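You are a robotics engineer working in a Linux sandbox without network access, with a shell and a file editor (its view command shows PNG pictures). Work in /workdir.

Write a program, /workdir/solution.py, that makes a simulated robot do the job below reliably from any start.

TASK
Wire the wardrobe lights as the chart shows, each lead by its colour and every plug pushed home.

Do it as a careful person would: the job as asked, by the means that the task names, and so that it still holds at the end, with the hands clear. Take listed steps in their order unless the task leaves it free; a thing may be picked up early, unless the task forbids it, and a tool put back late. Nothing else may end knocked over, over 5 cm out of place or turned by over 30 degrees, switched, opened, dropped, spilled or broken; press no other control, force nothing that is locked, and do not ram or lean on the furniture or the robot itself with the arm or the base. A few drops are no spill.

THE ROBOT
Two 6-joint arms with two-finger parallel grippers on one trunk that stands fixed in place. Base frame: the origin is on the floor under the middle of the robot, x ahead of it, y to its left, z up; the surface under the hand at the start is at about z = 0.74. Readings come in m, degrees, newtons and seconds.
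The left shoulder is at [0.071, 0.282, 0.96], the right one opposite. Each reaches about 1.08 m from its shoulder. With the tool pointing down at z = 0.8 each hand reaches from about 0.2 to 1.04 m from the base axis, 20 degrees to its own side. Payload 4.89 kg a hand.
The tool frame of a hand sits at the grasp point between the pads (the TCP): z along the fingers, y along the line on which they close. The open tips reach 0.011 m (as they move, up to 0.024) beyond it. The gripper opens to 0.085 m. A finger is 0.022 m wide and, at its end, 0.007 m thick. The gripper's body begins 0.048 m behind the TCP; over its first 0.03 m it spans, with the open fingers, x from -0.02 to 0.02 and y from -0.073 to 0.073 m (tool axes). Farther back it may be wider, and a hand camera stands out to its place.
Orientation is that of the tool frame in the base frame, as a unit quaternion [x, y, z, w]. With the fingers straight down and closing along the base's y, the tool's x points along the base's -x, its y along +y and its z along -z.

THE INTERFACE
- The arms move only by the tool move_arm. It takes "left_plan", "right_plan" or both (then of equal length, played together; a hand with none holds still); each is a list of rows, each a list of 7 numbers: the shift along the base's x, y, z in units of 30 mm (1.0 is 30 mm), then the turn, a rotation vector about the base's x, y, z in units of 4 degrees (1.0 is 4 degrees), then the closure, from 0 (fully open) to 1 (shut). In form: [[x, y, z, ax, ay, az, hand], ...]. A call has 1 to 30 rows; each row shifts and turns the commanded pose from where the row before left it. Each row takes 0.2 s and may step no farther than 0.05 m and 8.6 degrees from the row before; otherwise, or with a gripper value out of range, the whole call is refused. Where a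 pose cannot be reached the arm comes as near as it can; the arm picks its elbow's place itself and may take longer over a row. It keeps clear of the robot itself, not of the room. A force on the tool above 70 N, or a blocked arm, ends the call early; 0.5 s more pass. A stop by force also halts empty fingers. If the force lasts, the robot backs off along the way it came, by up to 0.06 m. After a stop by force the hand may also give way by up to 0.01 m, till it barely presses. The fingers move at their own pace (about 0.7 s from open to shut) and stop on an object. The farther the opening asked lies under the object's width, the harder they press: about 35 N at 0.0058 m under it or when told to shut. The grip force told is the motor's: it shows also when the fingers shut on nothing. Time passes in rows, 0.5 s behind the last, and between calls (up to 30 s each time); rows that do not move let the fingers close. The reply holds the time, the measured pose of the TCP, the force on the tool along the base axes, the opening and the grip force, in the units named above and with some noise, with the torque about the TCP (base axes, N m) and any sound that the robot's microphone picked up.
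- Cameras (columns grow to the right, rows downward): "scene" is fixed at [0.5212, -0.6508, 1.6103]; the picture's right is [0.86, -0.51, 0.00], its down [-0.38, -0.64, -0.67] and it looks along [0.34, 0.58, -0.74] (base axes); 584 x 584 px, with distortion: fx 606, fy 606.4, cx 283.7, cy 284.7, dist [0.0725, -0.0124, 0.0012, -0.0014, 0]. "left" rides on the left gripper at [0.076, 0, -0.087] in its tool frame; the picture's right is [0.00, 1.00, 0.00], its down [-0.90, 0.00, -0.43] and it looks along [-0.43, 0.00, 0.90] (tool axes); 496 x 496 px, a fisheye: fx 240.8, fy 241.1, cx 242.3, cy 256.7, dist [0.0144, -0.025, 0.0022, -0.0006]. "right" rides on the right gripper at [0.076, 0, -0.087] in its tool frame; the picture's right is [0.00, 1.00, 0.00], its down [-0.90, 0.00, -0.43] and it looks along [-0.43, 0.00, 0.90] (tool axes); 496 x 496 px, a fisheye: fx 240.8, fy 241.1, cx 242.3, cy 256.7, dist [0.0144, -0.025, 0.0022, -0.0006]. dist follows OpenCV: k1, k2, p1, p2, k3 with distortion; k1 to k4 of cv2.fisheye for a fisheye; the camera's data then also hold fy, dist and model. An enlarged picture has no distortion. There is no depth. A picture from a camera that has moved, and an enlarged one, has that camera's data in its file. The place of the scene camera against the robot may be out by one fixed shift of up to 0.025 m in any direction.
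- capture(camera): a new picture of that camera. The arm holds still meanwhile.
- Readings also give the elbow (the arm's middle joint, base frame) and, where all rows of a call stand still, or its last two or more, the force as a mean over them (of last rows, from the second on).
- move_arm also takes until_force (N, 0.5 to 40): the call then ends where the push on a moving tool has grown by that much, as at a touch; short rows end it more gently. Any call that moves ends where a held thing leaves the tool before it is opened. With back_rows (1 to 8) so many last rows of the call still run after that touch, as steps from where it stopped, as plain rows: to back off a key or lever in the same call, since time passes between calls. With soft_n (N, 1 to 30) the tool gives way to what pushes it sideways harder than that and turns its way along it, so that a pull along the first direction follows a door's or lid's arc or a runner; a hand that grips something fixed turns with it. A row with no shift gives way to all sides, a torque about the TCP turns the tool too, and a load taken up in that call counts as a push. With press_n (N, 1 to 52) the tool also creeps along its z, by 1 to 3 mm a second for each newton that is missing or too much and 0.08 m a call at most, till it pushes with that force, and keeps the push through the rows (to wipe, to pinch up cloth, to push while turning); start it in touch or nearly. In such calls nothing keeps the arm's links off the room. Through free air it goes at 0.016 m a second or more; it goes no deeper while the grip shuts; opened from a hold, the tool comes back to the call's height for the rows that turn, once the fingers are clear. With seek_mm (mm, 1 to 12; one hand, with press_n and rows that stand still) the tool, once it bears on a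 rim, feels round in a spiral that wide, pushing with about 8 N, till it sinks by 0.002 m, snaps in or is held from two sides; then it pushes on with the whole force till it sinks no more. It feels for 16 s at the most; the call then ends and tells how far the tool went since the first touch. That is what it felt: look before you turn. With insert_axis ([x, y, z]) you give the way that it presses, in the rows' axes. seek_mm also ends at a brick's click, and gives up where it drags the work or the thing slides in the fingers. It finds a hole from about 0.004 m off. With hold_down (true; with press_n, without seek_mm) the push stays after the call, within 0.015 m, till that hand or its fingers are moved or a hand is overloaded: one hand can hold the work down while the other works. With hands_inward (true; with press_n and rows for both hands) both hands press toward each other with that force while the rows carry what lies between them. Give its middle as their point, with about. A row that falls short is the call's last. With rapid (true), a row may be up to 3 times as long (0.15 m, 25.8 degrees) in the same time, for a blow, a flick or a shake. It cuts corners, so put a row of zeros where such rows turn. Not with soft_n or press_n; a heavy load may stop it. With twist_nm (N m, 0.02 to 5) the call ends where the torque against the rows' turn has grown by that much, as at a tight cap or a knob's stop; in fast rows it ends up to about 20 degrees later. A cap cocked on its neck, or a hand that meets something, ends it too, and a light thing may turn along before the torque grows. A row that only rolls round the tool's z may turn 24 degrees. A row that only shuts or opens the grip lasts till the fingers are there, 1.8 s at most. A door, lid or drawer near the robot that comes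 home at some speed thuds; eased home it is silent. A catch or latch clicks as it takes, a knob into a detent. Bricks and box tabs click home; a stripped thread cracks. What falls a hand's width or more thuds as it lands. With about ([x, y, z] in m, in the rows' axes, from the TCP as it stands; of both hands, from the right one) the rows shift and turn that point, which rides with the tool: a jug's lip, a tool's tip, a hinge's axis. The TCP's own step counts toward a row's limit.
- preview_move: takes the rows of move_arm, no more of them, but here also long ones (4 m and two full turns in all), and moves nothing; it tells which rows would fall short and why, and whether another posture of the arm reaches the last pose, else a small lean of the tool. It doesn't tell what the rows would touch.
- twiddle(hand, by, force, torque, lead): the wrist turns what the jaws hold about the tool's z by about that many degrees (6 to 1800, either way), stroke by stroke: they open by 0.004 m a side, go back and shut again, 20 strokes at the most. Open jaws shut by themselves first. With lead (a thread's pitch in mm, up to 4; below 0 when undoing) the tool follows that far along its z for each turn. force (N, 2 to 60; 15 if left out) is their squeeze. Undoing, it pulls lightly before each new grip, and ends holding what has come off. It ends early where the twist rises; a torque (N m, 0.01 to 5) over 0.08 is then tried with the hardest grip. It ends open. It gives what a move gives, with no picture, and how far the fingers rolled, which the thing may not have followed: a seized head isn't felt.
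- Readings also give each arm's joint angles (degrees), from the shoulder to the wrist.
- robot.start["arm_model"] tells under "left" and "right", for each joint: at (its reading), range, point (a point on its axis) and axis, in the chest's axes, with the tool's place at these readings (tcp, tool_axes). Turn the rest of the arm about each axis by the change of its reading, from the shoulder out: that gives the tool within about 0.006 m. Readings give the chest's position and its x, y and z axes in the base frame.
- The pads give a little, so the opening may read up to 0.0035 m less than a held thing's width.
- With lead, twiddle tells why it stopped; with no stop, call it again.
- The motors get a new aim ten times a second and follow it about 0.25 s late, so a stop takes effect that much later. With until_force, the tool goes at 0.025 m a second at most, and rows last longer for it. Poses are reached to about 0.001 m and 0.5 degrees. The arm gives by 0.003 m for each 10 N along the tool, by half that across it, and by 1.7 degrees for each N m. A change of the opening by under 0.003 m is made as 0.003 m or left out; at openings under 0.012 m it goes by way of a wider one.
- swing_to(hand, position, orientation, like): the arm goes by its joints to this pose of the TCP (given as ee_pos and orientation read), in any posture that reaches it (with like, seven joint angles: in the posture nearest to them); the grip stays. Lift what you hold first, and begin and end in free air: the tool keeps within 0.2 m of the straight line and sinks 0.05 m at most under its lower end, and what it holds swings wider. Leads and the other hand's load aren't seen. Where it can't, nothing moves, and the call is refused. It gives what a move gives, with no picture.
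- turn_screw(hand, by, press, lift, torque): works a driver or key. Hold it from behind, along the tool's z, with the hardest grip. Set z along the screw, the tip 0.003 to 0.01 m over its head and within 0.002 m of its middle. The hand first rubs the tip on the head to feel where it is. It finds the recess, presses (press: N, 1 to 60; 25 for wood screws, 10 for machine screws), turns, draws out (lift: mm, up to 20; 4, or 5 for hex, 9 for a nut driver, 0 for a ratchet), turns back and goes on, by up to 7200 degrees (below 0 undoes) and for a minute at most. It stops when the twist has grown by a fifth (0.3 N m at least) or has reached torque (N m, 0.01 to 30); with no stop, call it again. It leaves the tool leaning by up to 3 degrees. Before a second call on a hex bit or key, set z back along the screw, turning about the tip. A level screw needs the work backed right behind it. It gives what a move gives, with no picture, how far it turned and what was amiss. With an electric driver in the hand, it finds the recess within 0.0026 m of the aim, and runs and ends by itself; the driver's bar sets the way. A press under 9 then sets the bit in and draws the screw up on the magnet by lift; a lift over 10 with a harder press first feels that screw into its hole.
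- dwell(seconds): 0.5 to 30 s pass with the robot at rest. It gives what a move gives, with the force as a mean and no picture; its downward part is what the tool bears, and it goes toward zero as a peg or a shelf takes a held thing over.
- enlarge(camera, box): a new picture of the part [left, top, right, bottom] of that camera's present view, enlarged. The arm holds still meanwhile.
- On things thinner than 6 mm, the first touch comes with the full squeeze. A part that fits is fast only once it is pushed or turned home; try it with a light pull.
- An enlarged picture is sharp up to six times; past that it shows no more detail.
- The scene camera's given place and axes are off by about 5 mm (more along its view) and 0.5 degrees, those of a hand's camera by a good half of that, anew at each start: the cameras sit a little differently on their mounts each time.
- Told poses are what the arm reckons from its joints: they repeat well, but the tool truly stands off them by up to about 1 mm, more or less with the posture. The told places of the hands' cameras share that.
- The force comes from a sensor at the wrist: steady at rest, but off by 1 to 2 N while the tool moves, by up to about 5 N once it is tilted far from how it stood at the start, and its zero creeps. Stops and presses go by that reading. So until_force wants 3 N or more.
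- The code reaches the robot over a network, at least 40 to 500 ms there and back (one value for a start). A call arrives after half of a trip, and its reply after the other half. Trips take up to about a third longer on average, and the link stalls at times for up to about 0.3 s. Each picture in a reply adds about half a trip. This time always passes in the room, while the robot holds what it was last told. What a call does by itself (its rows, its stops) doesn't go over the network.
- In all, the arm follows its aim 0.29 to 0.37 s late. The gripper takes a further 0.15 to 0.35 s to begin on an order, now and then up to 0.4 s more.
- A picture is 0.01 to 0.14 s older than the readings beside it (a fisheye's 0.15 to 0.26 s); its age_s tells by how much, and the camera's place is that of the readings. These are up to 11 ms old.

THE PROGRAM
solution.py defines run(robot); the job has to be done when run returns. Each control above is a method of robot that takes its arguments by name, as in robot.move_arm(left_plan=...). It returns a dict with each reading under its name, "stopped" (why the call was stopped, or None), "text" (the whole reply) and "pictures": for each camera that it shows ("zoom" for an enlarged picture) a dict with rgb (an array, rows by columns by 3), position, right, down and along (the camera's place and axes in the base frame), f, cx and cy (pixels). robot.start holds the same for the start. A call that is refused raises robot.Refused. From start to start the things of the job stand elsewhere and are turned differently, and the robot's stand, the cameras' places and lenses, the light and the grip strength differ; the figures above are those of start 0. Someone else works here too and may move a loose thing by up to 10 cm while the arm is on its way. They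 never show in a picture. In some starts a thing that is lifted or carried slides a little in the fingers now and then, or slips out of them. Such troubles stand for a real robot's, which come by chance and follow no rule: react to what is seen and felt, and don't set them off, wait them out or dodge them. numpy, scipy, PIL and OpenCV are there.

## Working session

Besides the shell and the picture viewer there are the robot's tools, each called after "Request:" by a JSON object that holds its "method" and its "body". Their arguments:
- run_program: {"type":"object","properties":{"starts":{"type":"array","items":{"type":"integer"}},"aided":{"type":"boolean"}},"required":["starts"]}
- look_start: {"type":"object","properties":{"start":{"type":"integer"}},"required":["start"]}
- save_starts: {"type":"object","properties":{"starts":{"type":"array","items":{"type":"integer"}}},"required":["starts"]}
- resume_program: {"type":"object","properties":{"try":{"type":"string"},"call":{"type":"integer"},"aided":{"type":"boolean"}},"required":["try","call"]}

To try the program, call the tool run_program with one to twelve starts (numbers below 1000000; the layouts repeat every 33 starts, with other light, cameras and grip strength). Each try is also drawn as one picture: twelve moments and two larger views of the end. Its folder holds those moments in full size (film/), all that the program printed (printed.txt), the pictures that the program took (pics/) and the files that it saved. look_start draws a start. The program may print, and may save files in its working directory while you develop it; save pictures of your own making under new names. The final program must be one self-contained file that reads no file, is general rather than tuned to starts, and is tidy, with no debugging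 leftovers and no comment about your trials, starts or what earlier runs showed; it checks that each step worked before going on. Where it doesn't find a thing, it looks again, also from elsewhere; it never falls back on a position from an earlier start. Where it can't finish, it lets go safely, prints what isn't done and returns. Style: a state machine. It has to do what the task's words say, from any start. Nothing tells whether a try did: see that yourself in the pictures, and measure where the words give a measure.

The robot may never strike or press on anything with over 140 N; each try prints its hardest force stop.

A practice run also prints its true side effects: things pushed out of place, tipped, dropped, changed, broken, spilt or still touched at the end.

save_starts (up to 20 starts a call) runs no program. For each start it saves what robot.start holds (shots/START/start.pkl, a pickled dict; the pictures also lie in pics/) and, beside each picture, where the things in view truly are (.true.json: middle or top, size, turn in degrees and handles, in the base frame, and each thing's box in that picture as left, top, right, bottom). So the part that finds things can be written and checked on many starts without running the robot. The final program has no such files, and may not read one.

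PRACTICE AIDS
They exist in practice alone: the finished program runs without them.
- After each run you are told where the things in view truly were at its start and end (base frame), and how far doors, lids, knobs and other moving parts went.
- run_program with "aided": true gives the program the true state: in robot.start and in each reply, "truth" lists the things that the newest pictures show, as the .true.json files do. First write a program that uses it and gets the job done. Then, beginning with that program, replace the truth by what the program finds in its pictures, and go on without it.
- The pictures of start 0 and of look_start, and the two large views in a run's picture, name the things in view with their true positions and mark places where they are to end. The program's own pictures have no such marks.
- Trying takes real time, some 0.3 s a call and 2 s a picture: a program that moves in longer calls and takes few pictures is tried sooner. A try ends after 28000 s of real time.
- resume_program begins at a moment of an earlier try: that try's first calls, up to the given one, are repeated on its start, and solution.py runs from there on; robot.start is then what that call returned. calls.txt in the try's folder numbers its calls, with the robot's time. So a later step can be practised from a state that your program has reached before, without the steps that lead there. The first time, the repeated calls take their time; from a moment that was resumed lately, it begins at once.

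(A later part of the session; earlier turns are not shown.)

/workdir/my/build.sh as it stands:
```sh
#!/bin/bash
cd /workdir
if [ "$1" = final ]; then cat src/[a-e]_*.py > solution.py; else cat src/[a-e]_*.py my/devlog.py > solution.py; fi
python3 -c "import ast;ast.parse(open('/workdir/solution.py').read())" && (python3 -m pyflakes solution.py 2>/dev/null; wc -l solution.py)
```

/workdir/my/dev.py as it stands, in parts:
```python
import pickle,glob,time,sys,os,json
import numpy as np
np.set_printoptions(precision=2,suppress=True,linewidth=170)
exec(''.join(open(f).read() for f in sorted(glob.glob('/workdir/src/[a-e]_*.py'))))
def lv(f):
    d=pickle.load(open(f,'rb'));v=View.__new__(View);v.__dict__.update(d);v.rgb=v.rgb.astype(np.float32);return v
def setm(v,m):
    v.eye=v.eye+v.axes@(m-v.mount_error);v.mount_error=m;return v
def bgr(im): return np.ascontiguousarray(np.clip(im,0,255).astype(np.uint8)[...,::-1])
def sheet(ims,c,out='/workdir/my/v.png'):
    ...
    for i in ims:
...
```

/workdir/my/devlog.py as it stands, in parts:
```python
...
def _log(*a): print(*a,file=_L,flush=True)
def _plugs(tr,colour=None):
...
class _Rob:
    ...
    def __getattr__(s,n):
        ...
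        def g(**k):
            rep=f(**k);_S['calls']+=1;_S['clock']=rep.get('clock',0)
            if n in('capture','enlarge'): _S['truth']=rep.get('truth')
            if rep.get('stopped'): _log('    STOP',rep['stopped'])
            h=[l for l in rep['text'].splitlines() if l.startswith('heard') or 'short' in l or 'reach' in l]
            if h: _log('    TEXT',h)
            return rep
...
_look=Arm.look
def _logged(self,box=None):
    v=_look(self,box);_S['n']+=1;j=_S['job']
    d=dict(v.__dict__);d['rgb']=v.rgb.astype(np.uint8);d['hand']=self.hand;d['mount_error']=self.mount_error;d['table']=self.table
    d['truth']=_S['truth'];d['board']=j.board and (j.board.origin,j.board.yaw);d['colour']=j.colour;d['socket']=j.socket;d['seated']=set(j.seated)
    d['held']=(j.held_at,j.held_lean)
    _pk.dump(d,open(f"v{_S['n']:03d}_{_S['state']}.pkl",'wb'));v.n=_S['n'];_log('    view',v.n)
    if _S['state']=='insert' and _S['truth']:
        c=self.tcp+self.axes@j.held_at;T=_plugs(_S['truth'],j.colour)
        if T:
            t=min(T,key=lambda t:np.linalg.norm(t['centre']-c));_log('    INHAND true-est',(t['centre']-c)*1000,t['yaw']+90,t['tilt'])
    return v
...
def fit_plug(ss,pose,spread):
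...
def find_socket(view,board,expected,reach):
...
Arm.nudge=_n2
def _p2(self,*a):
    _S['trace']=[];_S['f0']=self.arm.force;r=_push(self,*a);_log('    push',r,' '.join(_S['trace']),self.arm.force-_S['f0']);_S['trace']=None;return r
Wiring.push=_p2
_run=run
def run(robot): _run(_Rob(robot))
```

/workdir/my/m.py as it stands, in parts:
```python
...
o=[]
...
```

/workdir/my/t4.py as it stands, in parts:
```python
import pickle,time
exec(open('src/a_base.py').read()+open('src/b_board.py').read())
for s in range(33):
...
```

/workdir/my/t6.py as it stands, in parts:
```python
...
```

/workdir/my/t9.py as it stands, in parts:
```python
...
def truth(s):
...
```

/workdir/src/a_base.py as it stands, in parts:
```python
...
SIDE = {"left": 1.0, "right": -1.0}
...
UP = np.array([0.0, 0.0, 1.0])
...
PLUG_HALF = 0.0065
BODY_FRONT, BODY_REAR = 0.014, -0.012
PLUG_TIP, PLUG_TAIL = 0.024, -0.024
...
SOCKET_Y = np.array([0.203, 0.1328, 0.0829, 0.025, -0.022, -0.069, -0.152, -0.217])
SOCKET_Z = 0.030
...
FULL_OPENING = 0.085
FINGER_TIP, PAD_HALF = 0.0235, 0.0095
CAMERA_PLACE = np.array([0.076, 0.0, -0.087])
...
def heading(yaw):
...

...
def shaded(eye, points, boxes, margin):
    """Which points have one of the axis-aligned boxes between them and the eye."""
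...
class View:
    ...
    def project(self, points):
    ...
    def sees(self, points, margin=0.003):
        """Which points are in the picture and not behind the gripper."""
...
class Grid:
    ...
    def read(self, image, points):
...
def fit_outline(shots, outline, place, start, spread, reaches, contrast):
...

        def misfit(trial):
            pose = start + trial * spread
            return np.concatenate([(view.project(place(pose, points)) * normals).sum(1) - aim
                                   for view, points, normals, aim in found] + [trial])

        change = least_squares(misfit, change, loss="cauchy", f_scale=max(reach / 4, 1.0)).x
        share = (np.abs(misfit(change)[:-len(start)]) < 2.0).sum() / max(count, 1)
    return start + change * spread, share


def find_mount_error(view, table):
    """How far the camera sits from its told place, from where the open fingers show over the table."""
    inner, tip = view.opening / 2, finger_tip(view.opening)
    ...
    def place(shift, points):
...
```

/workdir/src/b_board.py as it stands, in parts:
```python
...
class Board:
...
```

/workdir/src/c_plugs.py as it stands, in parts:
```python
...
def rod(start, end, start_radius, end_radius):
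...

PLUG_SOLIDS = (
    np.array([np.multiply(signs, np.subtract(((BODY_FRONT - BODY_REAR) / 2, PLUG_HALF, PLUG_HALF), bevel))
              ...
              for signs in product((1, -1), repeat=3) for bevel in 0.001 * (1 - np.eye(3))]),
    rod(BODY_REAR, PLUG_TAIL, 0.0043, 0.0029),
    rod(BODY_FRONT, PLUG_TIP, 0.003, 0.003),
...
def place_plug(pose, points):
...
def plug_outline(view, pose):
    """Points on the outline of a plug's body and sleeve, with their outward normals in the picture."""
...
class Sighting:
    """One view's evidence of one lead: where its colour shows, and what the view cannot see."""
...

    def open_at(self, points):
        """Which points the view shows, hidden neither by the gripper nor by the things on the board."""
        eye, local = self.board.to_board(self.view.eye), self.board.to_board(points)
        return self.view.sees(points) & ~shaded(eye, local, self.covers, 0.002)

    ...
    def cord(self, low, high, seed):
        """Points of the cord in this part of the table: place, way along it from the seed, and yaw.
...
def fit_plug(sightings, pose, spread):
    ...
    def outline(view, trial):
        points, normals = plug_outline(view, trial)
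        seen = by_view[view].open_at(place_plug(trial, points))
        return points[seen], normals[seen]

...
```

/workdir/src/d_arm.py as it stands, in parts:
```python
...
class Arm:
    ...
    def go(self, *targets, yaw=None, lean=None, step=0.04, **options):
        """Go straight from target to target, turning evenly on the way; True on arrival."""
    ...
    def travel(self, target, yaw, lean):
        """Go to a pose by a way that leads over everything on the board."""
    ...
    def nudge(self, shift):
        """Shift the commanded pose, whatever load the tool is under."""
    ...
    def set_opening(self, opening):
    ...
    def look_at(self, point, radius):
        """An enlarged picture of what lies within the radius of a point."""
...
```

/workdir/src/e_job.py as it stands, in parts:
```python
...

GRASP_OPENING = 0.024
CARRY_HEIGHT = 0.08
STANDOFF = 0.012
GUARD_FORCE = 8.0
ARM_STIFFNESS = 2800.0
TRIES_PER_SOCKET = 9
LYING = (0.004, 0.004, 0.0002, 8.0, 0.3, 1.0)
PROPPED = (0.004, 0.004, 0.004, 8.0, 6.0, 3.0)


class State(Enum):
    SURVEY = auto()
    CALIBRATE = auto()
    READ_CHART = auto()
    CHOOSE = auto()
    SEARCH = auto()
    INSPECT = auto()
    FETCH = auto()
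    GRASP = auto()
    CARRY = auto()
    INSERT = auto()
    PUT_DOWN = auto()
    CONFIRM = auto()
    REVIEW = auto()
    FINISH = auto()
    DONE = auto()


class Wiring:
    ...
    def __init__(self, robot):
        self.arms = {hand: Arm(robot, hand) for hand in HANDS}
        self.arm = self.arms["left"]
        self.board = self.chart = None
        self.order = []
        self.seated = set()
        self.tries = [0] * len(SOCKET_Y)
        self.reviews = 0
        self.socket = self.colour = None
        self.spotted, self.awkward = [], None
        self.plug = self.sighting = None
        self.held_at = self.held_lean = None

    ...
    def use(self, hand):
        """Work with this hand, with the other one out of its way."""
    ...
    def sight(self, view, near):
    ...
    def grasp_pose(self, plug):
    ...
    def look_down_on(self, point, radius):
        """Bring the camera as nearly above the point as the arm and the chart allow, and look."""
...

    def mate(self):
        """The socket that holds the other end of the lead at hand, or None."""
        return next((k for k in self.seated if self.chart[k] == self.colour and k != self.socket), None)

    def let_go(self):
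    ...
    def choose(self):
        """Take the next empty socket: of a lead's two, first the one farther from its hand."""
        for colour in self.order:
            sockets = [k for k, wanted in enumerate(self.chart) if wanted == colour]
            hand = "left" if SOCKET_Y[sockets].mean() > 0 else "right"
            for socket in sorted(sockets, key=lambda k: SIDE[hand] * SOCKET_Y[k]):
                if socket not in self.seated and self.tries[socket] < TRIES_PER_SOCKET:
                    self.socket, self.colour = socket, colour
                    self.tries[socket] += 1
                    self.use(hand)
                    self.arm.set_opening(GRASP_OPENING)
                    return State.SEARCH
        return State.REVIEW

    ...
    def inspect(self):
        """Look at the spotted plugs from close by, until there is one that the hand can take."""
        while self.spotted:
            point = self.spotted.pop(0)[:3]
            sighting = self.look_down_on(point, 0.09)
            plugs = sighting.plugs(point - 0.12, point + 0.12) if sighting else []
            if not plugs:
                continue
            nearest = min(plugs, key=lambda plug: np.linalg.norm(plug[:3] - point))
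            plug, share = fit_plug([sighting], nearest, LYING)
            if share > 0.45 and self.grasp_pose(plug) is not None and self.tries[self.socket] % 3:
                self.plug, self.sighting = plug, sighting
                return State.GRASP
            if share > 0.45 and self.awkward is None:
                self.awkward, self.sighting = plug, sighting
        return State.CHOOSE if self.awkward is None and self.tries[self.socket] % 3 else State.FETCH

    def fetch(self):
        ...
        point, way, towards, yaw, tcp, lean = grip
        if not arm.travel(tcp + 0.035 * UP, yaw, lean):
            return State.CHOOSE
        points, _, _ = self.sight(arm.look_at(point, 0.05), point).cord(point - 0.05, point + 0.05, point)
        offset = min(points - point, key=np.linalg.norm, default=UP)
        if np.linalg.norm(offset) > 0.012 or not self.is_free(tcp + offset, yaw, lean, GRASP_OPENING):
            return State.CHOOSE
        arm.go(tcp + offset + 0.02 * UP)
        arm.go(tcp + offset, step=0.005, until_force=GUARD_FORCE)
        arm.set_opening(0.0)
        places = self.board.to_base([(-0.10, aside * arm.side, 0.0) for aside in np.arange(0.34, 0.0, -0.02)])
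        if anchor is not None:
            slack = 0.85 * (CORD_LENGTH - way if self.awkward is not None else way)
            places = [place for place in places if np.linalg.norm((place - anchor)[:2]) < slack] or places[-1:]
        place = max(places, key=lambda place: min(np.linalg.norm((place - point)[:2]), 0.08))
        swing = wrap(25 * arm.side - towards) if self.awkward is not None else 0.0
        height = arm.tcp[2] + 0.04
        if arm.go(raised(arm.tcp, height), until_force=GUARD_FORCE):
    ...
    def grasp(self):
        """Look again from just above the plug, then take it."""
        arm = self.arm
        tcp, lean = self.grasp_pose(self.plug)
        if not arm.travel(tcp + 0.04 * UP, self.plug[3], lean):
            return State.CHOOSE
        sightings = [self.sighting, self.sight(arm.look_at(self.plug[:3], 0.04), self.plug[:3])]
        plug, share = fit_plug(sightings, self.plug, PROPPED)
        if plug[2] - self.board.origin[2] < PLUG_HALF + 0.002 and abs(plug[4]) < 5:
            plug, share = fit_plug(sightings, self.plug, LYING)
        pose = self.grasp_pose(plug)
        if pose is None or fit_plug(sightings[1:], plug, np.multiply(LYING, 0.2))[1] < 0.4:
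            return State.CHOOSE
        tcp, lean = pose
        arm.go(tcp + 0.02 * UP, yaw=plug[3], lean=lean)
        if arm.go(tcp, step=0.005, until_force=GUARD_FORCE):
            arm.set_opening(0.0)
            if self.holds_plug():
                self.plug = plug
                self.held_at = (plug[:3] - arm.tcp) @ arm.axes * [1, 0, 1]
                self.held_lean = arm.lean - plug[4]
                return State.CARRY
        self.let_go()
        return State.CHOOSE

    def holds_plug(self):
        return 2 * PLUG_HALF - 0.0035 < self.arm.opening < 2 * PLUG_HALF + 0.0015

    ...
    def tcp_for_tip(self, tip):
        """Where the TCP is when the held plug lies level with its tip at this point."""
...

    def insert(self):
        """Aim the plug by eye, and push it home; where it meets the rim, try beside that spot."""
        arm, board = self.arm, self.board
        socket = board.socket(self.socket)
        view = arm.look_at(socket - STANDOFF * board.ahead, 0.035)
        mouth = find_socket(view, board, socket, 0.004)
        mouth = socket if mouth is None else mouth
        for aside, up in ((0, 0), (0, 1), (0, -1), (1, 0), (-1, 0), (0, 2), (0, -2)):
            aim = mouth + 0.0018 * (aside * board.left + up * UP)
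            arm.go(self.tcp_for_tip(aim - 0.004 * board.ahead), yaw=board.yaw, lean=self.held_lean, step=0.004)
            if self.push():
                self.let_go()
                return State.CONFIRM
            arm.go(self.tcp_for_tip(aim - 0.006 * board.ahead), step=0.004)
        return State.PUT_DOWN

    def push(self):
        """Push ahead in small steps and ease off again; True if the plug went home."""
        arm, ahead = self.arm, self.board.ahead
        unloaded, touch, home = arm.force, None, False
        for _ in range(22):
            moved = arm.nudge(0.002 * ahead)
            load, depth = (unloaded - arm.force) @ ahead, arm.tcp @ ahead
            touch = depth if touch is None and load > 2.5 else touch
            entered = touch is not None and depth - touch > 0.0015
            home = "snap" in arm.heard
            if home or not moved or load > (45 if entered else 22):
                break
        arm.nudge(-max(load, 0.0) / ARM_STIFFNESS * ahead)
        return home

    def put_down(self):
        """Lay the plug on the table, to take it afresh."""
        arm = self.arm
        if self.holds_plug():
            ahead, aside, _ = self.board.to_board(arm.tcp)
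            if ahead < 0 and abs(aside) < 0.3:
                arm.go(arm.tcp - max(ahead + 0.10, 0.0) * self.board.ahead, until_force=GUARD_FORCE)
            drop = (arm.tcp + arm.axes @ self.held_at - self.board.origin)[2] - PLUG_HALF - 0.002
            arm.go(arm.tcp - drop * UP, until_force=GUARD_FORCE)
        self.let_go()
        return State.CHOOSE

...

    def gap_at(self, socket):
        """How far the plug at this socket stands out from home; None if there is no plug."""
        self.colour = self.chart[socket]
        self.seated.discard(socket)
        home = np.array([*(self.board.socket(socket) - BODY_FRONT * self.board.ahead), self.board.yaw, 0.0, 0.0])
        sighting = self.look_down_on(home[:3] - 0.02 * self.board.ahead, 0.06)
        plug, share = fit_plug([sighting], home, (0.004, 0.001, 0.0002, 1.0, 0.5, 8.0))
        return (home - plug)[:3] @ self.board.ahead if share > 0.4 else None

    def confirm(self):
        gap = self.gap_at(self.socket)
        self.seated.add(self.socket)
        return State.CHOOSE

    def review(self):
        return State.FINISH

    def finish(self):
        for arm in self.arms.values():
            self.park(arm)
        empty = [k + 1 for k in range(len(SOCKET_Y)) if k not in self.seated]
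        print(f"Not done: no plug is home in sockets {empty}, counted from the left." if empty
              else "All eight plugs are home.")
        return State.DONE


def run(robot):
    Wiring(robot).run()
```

View /workdir/runs/008_start0/film.png

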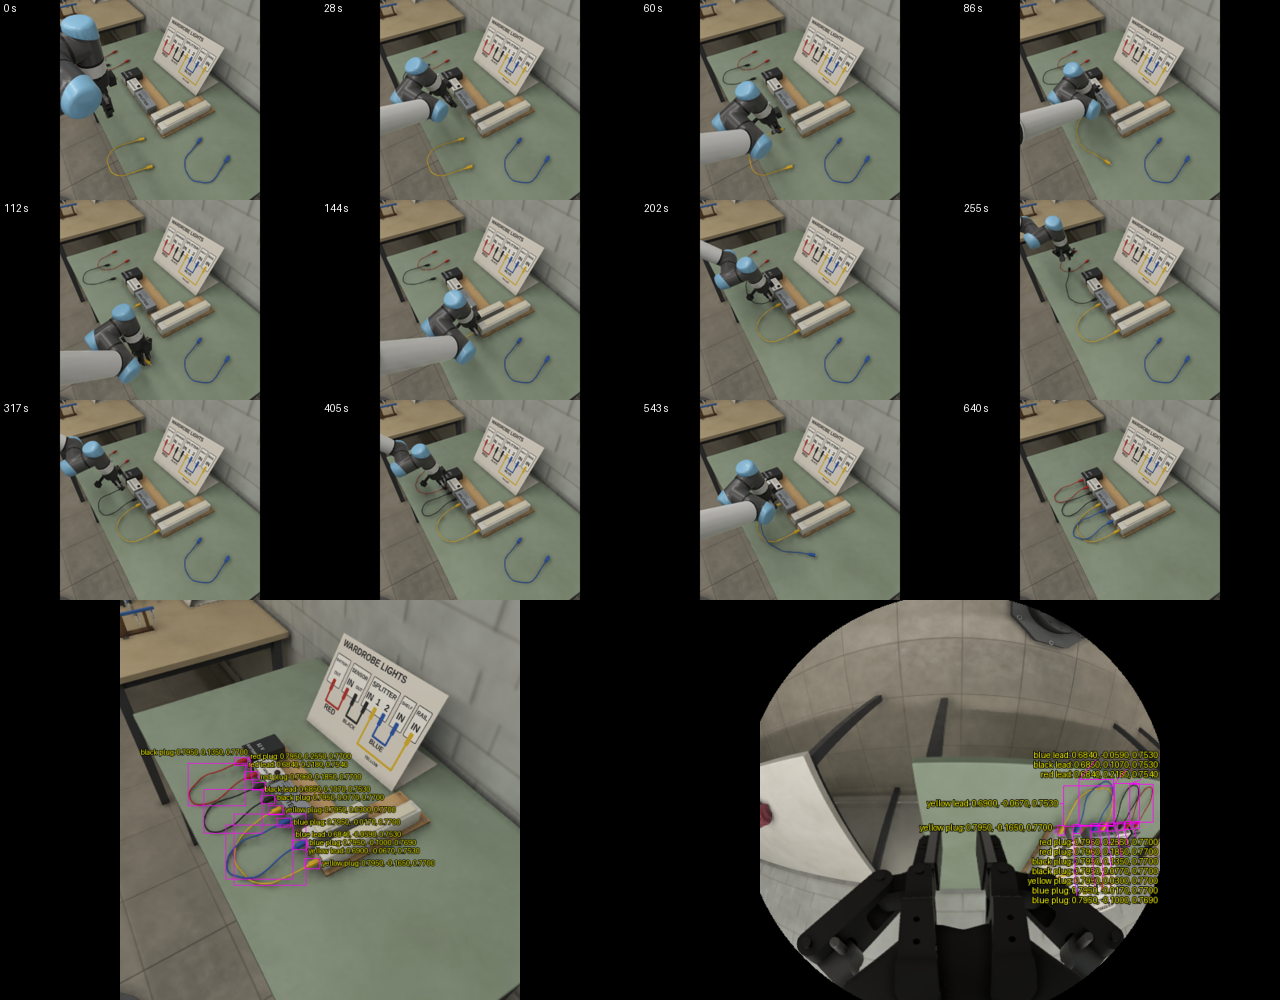

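```bash
cd /workdir && cat >> my/dev.py <<'EOF'
def sg(v,near=None):
    b=Board(*v.board)
    boxes=[((-0.045, SOCKET_Y[k] - 0.009, SOCKET_Z - 0.009), (0.0, SOCKET_Y[k] + 0.009, SOCKET_Z + 0.009)) for k in v.seated]
    if near is None: near=v.tcp+v.axes[:,2]*0.08
    return Sighting(v,v.table,v.colour,b,b.boxes+boxes,near)
def tplug(v,near=None):
    th=v.truth['things'] if isinstance(v.truth,dict) else v.truth
    T=[t for t in th if 'plug' in t['name'] and t['name'].startswith(v.colour)]
    t=min(T,key=lambda t:np.linalg.norm(v.project(np.array(t['centre']))-248) if near is None else np.linalg.norm(t['centre']-near))
    return np.array([*t['centre'],t['yaw']+90,t['tilt']-90,0.])
def draw(v,poses,half=110,S=2,img=None):
    im=bgr(255*(v.rgb/255)**0.7 if img is None else np.dstack([img]*3)*255);im=cv2.resize(im,None,fx=S,fy=S,interpolation=cv2.INTER_CUBIC)
    for p,c in zip(poses,[(255,0,255),(255,255,255),(0,255,255)]):
        for u in v.project(place_plug(p,plug_outline(v,p)[0])): cv2.circle(im,tuple(((u+.5)*S-.5).round().astype(int)),1,c,-1)
    c=np.clip(v.project(poses[0][:3]),half,496-half).astype(int)*S
    return im[c[1]-half*S:c[1]+half*S,c[0]-half*S:c[0]+half*S]
EOF
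cat > my/t10.py <<'EOF'
exec(open('my/dev.py').read())
ims=[]
for f in sorted(glob.glob('runs/008_start0/v*_grasp.pkl')):
    v=lv(f);p=tplug(v);S=sg(v,p[:3]);q,s=fit_plug([S],p,(0.004,0.004,0.00001,8,0.01,0.01))
    print(f[-14:],v.colour,(q-p)[:3]*1000,s)
    ims.append(draw(v,[q],half=120))
sheet([ims[i] for i in (0,1,2,3,6,7,9,10)],4)
EOF
python3 my/t10.py
```

```text
v012_grasp.pkl yellow [-0.98  0.09 -0.  ] 0.6956521739130435
v017_grasp.pkl yellow [-1.14 -0.35 -0.  ] 0.6304347826086957
v022_grasp.pkl black [-1.18 -0.25 -0.  ] 0.5
v027_grasp.pkl black [-1.42 -2.74  0.  ] 0.28888888888888886
v030_grasp.pkl black [-1.76 -3.19 -0.  ] 0.44680851063829785
v036_grasp.pkl black [-1.03 -0.75 -0.  ] 0.8297872340425532
v041_grasp.pkl red [-1.01 -1.48 -0.  ] 0.7391304347826086
v046_grasp.pkl red [-0.43 -1.3  -0.  ] 0.782608695652174
v049_grasp.pkl red [-0.34 -1.24 -0.  ] 0.7391304347826086
v054_grasp.pkl blue [-0.35  0.38 -0.  ] 0.6304347826086957
v059_grasp.pkl blue [-1.32  0.56 -0.  ] 0.6086956521739131
```

View /workdir/my/v.png

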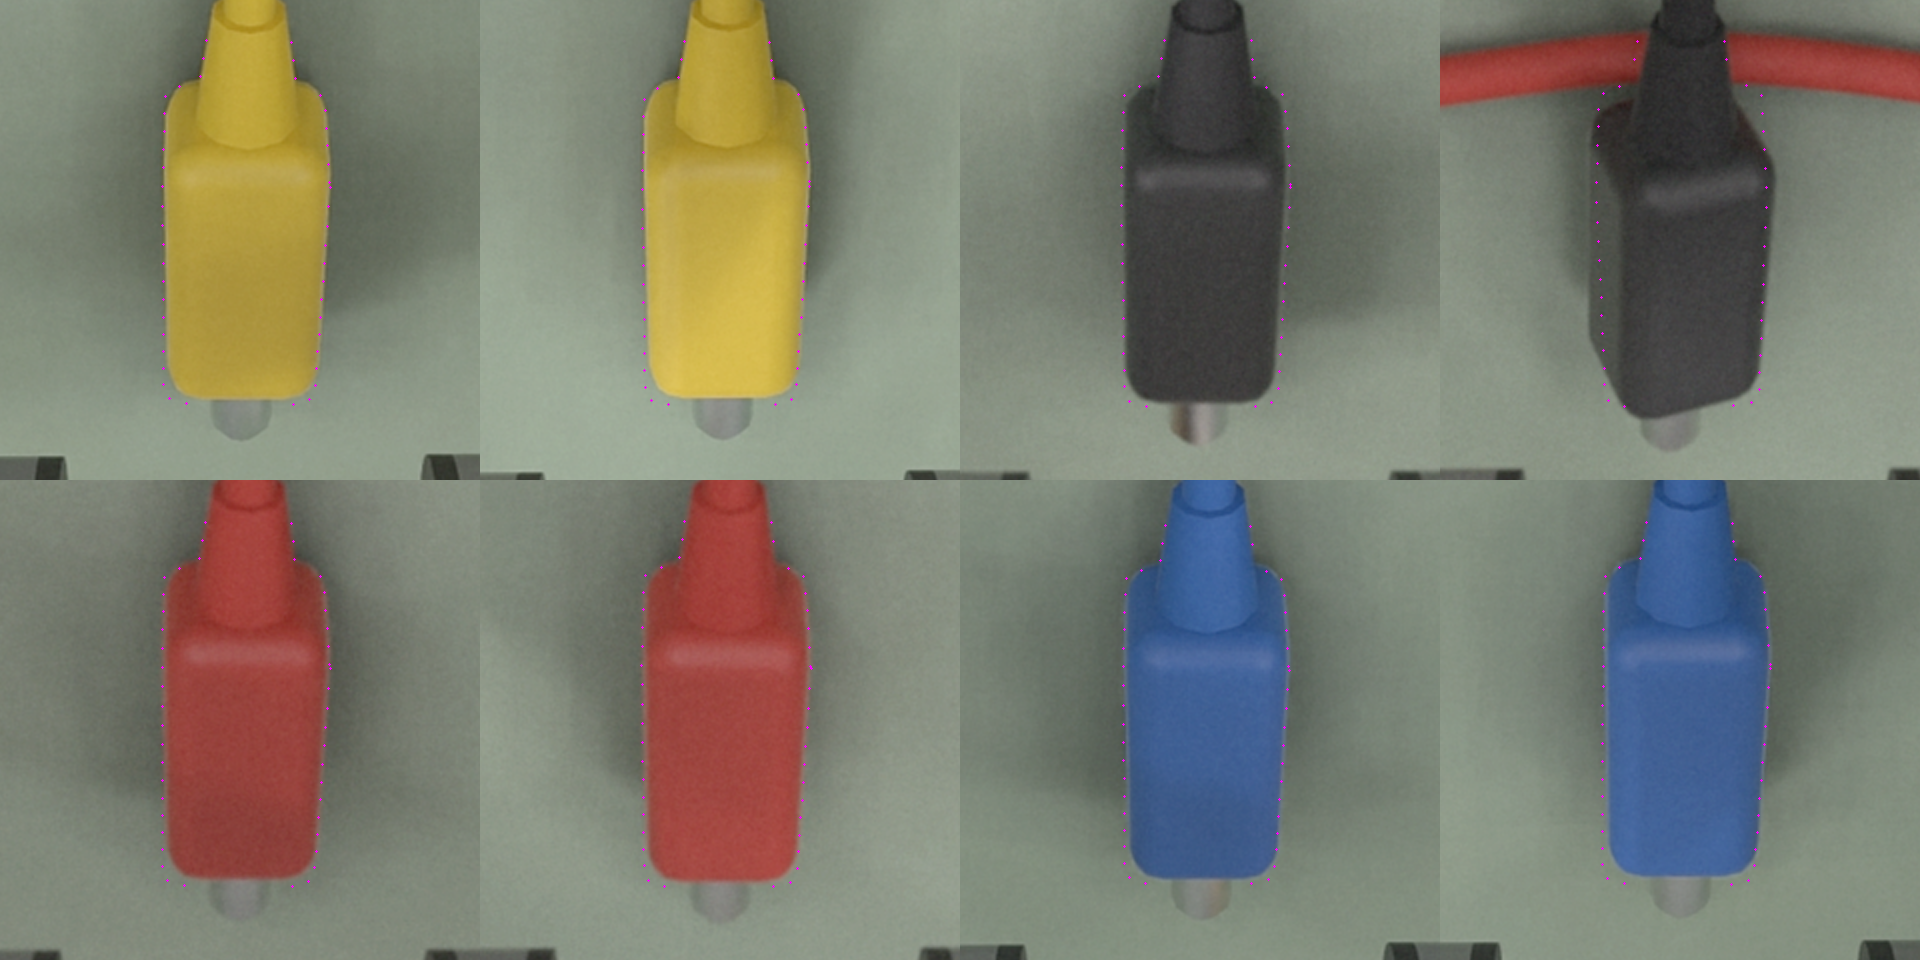

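```bash
cd /workdir && python3 - <<'EOF'
s=open('src/a_base.py').read()
s=s.replace('''        def misfit(trial):
            pose = start + trial * spread
            return np.concatenate([(view.project(place(pose, points)) * normals).sum(1) - aim
                                   for view, points, normals, aim in found] + [trial])

        change = least_squares(misfit, change, loss="cauchy", f_scale=max(reach / 4, 1.0)).x
        share = (np.abs(misfit(change)[:-len(start)]) < 2.0).sum() / max(count, 1)
''','''        def misfit(trial):
            pose = start + trial * spread
            return np.concatenate([[]] + [(view.project(place(pose, points)) * normals).sum(1) - aim
                                          for view, points, normals, aim in found])

        def cost(trial):
            error, soft = misfit(trial), max(reach / 4, 1.0)
            return np.append(np.sign(error) * np.sqrt(np.log1p((error / soft) ** 2)), trial)

        change = least_squares(cost, change).x
        share = (np.abs(misfit(change)) < 2.0).sum() / max(count, 1)
''')
open('src/a_base.py','w').write(s)
EOF
python3 my/t6.py | tail -5
cat > my/t11.py <<'EOF'
exec(open('my/dev.py').read())
def body(front,rear,half,r):
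    dirs=np.array([d for d in product((0,1,2),repeat=3) if max(d)==2 and d!=(0,0,0)],float);dirs/=np.linalg.norm(dirs,axis=1,keepdims=True)
    return np.array([np.multiply(s,np.array([(front-rear)/2,half,half])-r+r*d)+[(front+rear)/2,0,0] for s in product((1,-1),repeat=3) for d in dirs])
V=[]
for f in sorted(glob.glob('runs/008_start0/v*_grasp.pkl')):
    g=lv(f);n=int(f.split('/v')[1][:3]);i=lv(glob.glob(f'runs/008_start0/v{n-1:03d}_*')[0]);p=tplug(g)
    if abs(p[2]-.746)<.0006: V.append((sg(i,p[:3]),sg(g,p[:3]),p))
base=PLUG_SOLIDS
for fr,re,h,r,r0,r1 in [(.014,-.012,.0065,.001,.0043,.0029),(.014,-.012,.0065,.002,.0043,.0029),(.014,-.012,.0065,.0025,.0043,.0029),(.014,-.012,.0065,.002,.004,.0029),(.014,-.012,.0065,.0025,.004,.0028),(.014,-.012,.0065,.003,.004,.0028),(.0135,-.012,.0065,.002,.004,.0028)]:
    PLUG_SOLIDS=(body(fr,re,h,r),rod(re,PLUG_TAIL,r0,r1))+base[2:]
    E=[];F=[]
    for a,b,p in V:
        p=p.copy();p[2]=.7465
        q,s=fit_plug([a,b],p,(.004,.004,.004,8,6,10));E.append([*(q-p)[:3]*1000,q[4],q[5],s])
        q1,s1=fit_plug([a],p,(.004,.004,0,8,0,0));q2,s2=fit_plug([b],p,(.004,.004,0,8,0,0));F.append([(q1-p)[:3]@heading(p[3])*1000,(q2-p)[:3]@heading(p[3])*1000,s1,s2])
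    print(fr,re,h,r,r0,r1,np.mean(E,0),np.std(E,0),np.mean(F,0),np.std(F,0))
EOF
python3 my/t11.py
```

```text
[0.54 0.56 0.42] [2.4  2.01 3.97]
[[-0.06  0.02 -0.04  0.02  0.   -0.04  0.08 -0.03]
 [ 0.06  0.13  0.05 -0.1  -0.07 -0.11  0.1   0.2 ]] 
 [[0.59 0.79 0.56 0.44 0.37 0.44 0.77 0.75]
 [0.23 0.35 0.37 0.59 0.51 0.5  0.34 0.15]]
0.014 -0.012 0.0065 0.001 0.0043 0.0029 [-0.09 -0.09 -2.68 -2.36 -0.14  0.87] [1.01 0.7  0.71 3.51 1.59 0.04] [-1.29 -0.91  1.    0.63] [0.54 0.81 0.   0.11]
0.014 -0.012 0.0065 0.002 0.0043 0.0029 [-0.41 -0.2  -1.99 -0.6   0.64  0.95] [0.66 0.69 0.43 1.1  0.84 0.03] [-1.35 -2.02  1.    0.81] [0.53 0.51 0.   0.1 ]
0.014 -0.012 0.0065 0.0025 0.0043 0.0029 [-0.52 -0.27 -1.9   2.8   0.59  0.97] [0.45 0.64 0.2  0.75 0.71 0.02] [-1.27 -2.1   1.    0.96] [0.54 0.5  0.01 0.06]
0.014 -0.012 0.0065 0.002 0.004 0.0029 [-0.49 -0.21 -1.98  0.13  0.7   0.94] [0.63 0.68 0.44 1.3  0.89 0.04] [-1.47 -2.05  1.    0.82] [0.53 0.47 0.   0.09]
0.014 -0.012 0.0065 0.0025 0.004 0.0028 [-0.64 -0.33 -1.91  3.71  0.53  0.97] [0.43 0.64 0.3  0.73 0.67 0.03] [-1.47 -2.23  1.    0.97] [0.56 0.51 0.   0.05]
0.014 -0.012 0.0065 0.003 0.004 0.0028 [-0.92 -0.32 -1.64  7.55  0.19  0.96] [0.46 0.68 0.32 1.13 0.7  0.03] [-1.24 -1.95  0.99  0.91] [0.6  0.5  0.01 0.04]
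0.0135 -0.012 0.0065 0.002 0.004 0.0028 [-0.24 -0.27 -2.12  2.37  0.43  0.95] [0.44 0.59 0.17 0.84 0.55 0.03] [-1.25 -1.8   1.    0.87] [0.55 0.49 0.01 0.11]
```

```bash
cd /workdir && python3 - <<'EOF'
s=open('src/c_plugs.py').read()
a=s.index("PLUG_SOLIDS = (");b=s.index("    rod(BODY_REAR")
s=s[:a]+'''def block(start, end, half, radius):
    bulges = np.array([bulge for bulge in product((0.0, 0.5, 1.0), repeat=3) if max(bulge) == 1])
    bulges *= radius / np.linalg.norm(bulges, axis=1, keepdims=True)
    corner = np.array([(end - start) / 2, half, half]) - radius + bulges
    return np.concatenate([corner * signs for signs in product((1, -1), repeat=3)]) + [(start + end) / 2, 0, 0]


PLUG_SOLIDS = (
    block(BODY_REAR, BODY_FRONT, PLUG_HALF, BODY_ROUNDING),
'''+s[b:]
open('src/c_plugs.py','w').write(s)
s=open('src/a_base.py').read()
s=s.replace("BODY_FRONT, BODY_REAR = 0.014, -0.012","BODY_FRONT, BODY_REAR, BODY_ROUNDING = 0.014, -0.012, 0.0023")
open('src/a_base.py','w').write(s)
EOF
cat > my/t12.py <<'EOF'
exec(open('my/dev.py').read())
ims=[]
for f in sorted(glob.glob('runs/008_start0/v*_insert.pkl')):
    v=lv(f);c=v.tcp+v.axes@v.held[0];p=np.array([*c,0,0,0.])
    ims.append(draw(v,[p],half=200,S=1))
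    ims.append(draw(v,[p],half=200,S=1,img=sg(v,c).image))
sheet(ims[0::2][:4]+ims[1::2][:4]+ims[0::2][4:]+ims[1::2][4:],8)
EOF
python3 my/t12.py; python3 my/m.py my/v.png 1 0.62 my/v.png
```

```text
(no output)
```

View /workdir/my/v.png

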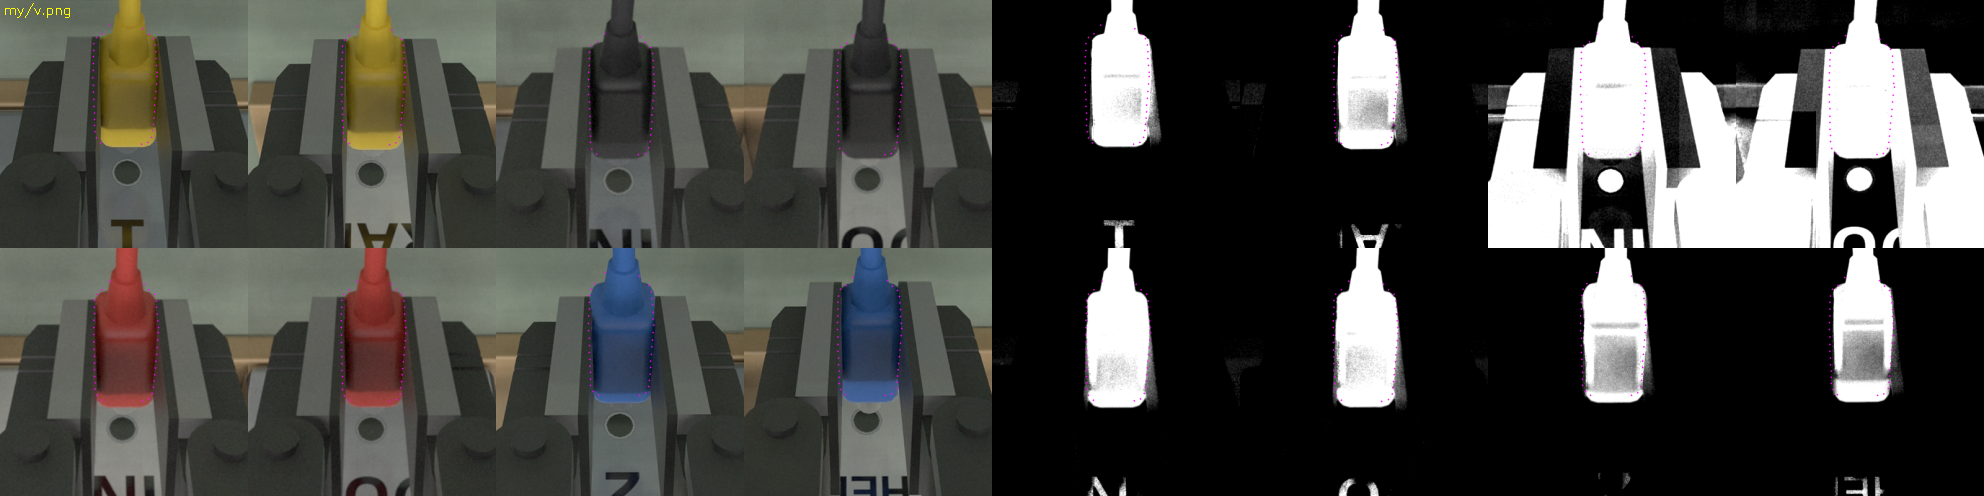

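```bash
cd /workdir && python3 - <<'EOF'
s=open('src/a_base.py').read()
s=s.replace("FINGER_TIP, PAD_HALF = 0.0235, 0.0095","FINGER_TIP, PAD_HALF = 0.0235, 0.011")
open('src/a_base.py','w').write(s)

s=open('src/c_plugs.py').read()
s=s.replace('''    def open_at(self, points):''','''    def open_at(self, points, margin=0.003):''')
s=s.replace('''return self.view.sees(points) & ~shaded(eye, local, self.covers, 0.002)''','''return self.view.sees(points, margin) & ~shaded(eye, local, self.covers, margin - 0.001)''')
s=s.replace("open_at(place_plug(trial, points))","open_at(place_plug(trial, points), 0.0015)")
open('src/c_plugs.py','w').write(s)

s=open('src/e_job.py').read()
s=s.replace('''LYING = (0.004, 0.004, 0.0002, 8.0, 0.3, 1.0)
PROPPED = (0.004, 0.004, 0.004, 8.0, 6.0, 3.0)
''','''
# How far each part of a plug's pose may lie from what is expected.
LYING = (0.004, 0.004, 0.0, 8.0, 0.0, 0.0)
ROLLED = (0.004, 0.004, 0.0, 8.0, 0.0, 12.0)
PROPPED = (0.004, 0.004, 0.003, 8.0, 3.0, 12.0)
HELD = (0.0, 0.002, 0.004, 0.0, 0.0, 0.0)
AT_SOCKET = (0.004, 0.001, 0.0, 1.0, 0.0, 5.0)
''')
s=s.replace("GRASP_OPENING = 0.024","GRASP_OPENING = 0.026")
s=s.replace("    CONFIRM = auto()\n","    CONFIRM = auto()\n    RESEAT = auto()\n")
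s=s.replace("plug, share = fit_plug([sighting], nearest, LYING)","plug, share = fit_plug([sighting], nearest, ROLLED)")
a=s.index("        sightings = [self.sighting, self.sight(");b=s.index("    def holds_plug")
s=s[:a]+'''        close = self.sight(arm.look_at(self.plug[:3], 0.04), self.plug[:3])
        plug = self.settle([self.sighting, close], self.plug)
        if self.grasp_pose(plug) is None or fit_plug([close], plug, np.multiply(PROPPED, 0.2))[1] < 0.4:
            return State.CHOOSE
        if self.take(plug):
            return State.CARRY
        self.let_go()
        return State.CHOOSE

    def settle(self, sightings, guess):
        """The plug's pose from two views; it lies on the table unless they clearly tell otherwise."""
        plug, _ = fit_plug(sightings, guess, PROPPED)
        roll = np.radians(plug[5] % 90)
        lying = self.board.origin[2] + PLUG_HALF * (np.cos(roll) + np.sin(roll))
        if plug[2] > lying + 0.002 or (plug[2] > lying and abs(plug[4]) > 7):
            return plug
        plug[2], plug[4] = lying, 0.0
        return fit_plug(sightings, plug, LYING)[0]

    def take(self, plug):
        """Lower the fingers round the plug and shut them; True if they hold it."""
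        arm = self.arm
        tcp, lean = self.grasp_pose(plug)
        arm.go(tcp + 0.02 * UP, yaw=plug[3], lean=lean)
        if not self.lower(tcp):
            return False
        arm.set_opening(0.0)
        self.held_at = (plug[:3] - arm.tcp) @ arm.axes * [1, 0, 1]
        self.held_lean = arm.lean - plug[4]
        return self.holds_plug()

    def lower(self, tcp):
        """Lower the hand gently; True if it got there, or so nearly that it may rest on a cord."""
        self.arm.go(tcp, step=0.004, until_force=GUARD_FORCE)
        if self.arm.stopped:
            self.arm.nudge(0.001 * UP)
        return np.linalg.norm(self.arm.tcp - tcp) < 0.005

'''+s[b:]
s=s.replace('''        arm.go(tcp + offset, step=0.005, until_force=GUARD_FORCE)
''','''        self.lower(tcp + offset)
''')
a=s.index("    def insert(self)");b=s.index("    def put_down")
s=s[:a]+'''    def insert(self):
        """Aim the plug by eye and push it home; where it meets the rim, aim anew and try again."""
        arm, board = self.arm, self.board
        socket = board.socket(self.socket)
        sighting = self.sight(arm.look_at(socket - STANDOFF * board.ahead, 0.035), socket)
        mouth = find_socket(sighting.view, board, socket, 0.004)
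        mouth = socket if mouth is None else mouth
        centre = arm.tcp + arm.axes @ self.held_at
        plug, share = fit_plug([sighting], np.array([*centre, board.yaw, 0.0, 0.0]), HELD)
        if share < 0.3 or np.linalg.norm(plug[:3] - centre) > 0.007:
            return State.PUT_DOWN
        ray = (plug[:3] - sighting.view.eye) / np.linalg.norm(plug[:3] - sighting.view.eye)
        self.held_at = (plug[:3] - 0.5 * ((plug[:3] - centre) @ ray) * ray - arm.tcp) @ arm.axes
        for attempt, (aside, up) in enumerate(((0, 0), (0, 0), (0, 1), (0, -1), (1, 0), (-1, 0))):
            aim = mouth + 0.0025 * (aside * board.left + up * UP)
            arm.go(self.tcp_for_tip(aim - 0.004 * board.ahead), yaw=board.yaw, lean=self.held_lean, step=0.004)
            home, touch = self.push()
            if home:
                self.let_go()
                return State.CONFIRM
            if attempt == 0 and touch is not None:
                # The picture gave only the plug's line of sight; the touch tells where on it the plug is.
                short = self.tcp_for_tip(aim) @ board.ahead - touch
                self.held_at = self.held_at + np.clip(short, -0.005, 0.005) / (ray @ board.ahead) * ray @ arm.axes
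            arm.go(arm.tcp + ((self.tcp_for_tip(aim) - arm.tcp) @ board.ahead - 0.006) * board.ahead, step=0.004)
            if not self.holds_plug():
                break
        return State.PUT_DOWN

    def push(self):
        """Push ahead in small steps, then ease off; gives whether the plug went home and where it touched."""
        arm, ahead = self.arm, self.board.ahead
        unloaded, touch = arm.force, None
        for _ in range(25):
            moved = arm.nudge(0.002 * ahead)
            load, depth = (unloaded - arm.force) @ ahead, arm.tcp @ ahead
            touch = depth if touch is None and load > 2.5 else touch
            sunk = 0.0 if touch is None else depth - touch
            home = "snap" in arm.heard or (load > 45 and sunk > 0.007)
            if home or not moved or load > (45 if sunk > 0.0015 else 22):
                break
        arm.nudge(-max(load, 0.0) / ARM_STIFFNESS * ahead)
        return home, touch

'''+s[b:]
a=s.index("    def gap_at");b=s.index("    def finish")
s=s[:a]+'''    def confirm(self):
        """Look whether the plug at this socket is home."""
        self.seated.discard(self.socket)
        board = self.board
        home = np.array([*(board.socket(self.socket) - BODY_FRONT * board.ahead), board.yaw, 0.0, 0.0])
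        for back in (0.02, 0.07):
            sighting = self.look_down_on(home[:3] - back * board.ahead, back + 0.04)
            self.plug, share = fit_plug([sighting], home, AT_SOCKET)
            if share > 0.5 and (home - self.plug)[:3] @ board.ahead > 0.002:
                return State.RESEAT
            if share > 0.5:
                self.seated.add(self.socket)
                break
        return State.CHOOSE

    def reseat(self):
        """Take a plug that stands out of its socket where it is, and push it home."""
        self.tries[self.socket] += 1
        pose = self.grasp_pose(self.plug)
        if pose is None or self.tries[self.socket] > TRIES_PER_SOCKET:
            return State.CHOOSE
        if self.arm.travel(pose[0] + 0.04 * UP, self.plug[3], pose[1]) and self.take(self.plug):
            self.push()
        self.let_go()
        return State.CONFIRM

    def review(self):
        """Look again at each plug that later work may have pulled at."""
        due = sorted(self.seated - self.reviewed, key=lambda k: self.hand_for(self.chart[k]) != self.arm.hand)
        if not due:
            return State.FINISH
        self.socket, self.colour = due[0], self.chart[due[0]]
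        self.reviewed.add(self.socket)
        self.use(self.hand_for(self.colour))
        return State.CONFIRM

'''+s[b:]
s=s.replace('''            sockets = [k for k, wanted in enumerate(self.chart) if wanted == colour]
            hand = "left" if SOCKET_Y[sockets].mean() > 0 else "right"
            for socket in sorted(sockets, key=lambda k: SIDE[hand] * SOCKET_Y[k]):''','''            hand = self.hand_for(colour)
            for socket in sorted(self.sockets_of(colour), key=lambda k: SIDE[hand] * SOCKET_Y[k]):''')
s=s.replace('''                    self.tries[socket] += 1
''','''                    self.tries[socket] += 1
                    self.reviewed.clear()
''')
s=s.replace('''        self.seated = set()
''','''        self.seated, self.reviewed = set(), set()
''').replace("        self.reviews = 0\n","")
s=s.replace('''    def mate(self):
        """The socket that holds the other end of the lead at hand, or None."""
        return next((k for k in self.seated if self.chart[k] == self.colour and k != self.socket), None)
''','''    def sockets_of(self, colour):
        return [k for k, wanted in enumerate(self.chart) if wanted == colour]

    def hand_for(self, colour):
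        return "left" if SOCKET_Y[self.sockets_of(colour)].mean() > 0 else "right"

    def mate(self):
        """The socket that holds the other end of the lead at hand, or None."""
        return next((k for k in self.sockets_of(self.colour) if k in self.seated), None)
''')
open('src/e_job.py','w').write(s)

s=open('my/devlog.py').read()
s=s.replace("_S['clock']=rep.get('clock',0)","_S['clock']=rep.get('clock',_S['clock'])")
s=s.replace("_log('    STOP',rep['stopped'])","_log('    STOP',rep['stopped'][:90],s.r and rep.get(_S['job'].arm.hand+'_wrist_force'))")
s=s.replace("_log('    push',r,","_log('    push',r[0],")
s=s.replace("or 'short' in l or 'reach' in l]","and 'snap' not in l or 'short' in l or 'reach' in l]")
s=s.replace("def _p2(self,*a):\n","""def _p2(self,*a):
    T=_plugs(_S['truth'],self.colour) if _S['state']=='insert' else []
    if T:
        c=_S['pose'][0]+_S['pose'][1]@self.held_at;t=min(T,key=lambda t:np.linalg.norm(t['centre']-c));_log('    AFTER true-est',(t['centre']-c)*1000)
""")
s=s.replace("v=_look(self,box);","v=_look(self,box);_S['pose']=(self.tcp,self.axes);")
s+='''
import time as _t
_run2=run
def run(robot):
    t=_t.time();_run2(robot);_log('real',round(_t.time()-t),'clock',_S['clock'])
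'''
open('my/devlog.py','w').write(s)
EOF
my/build.sh
```

```text
1275 solution.py
```

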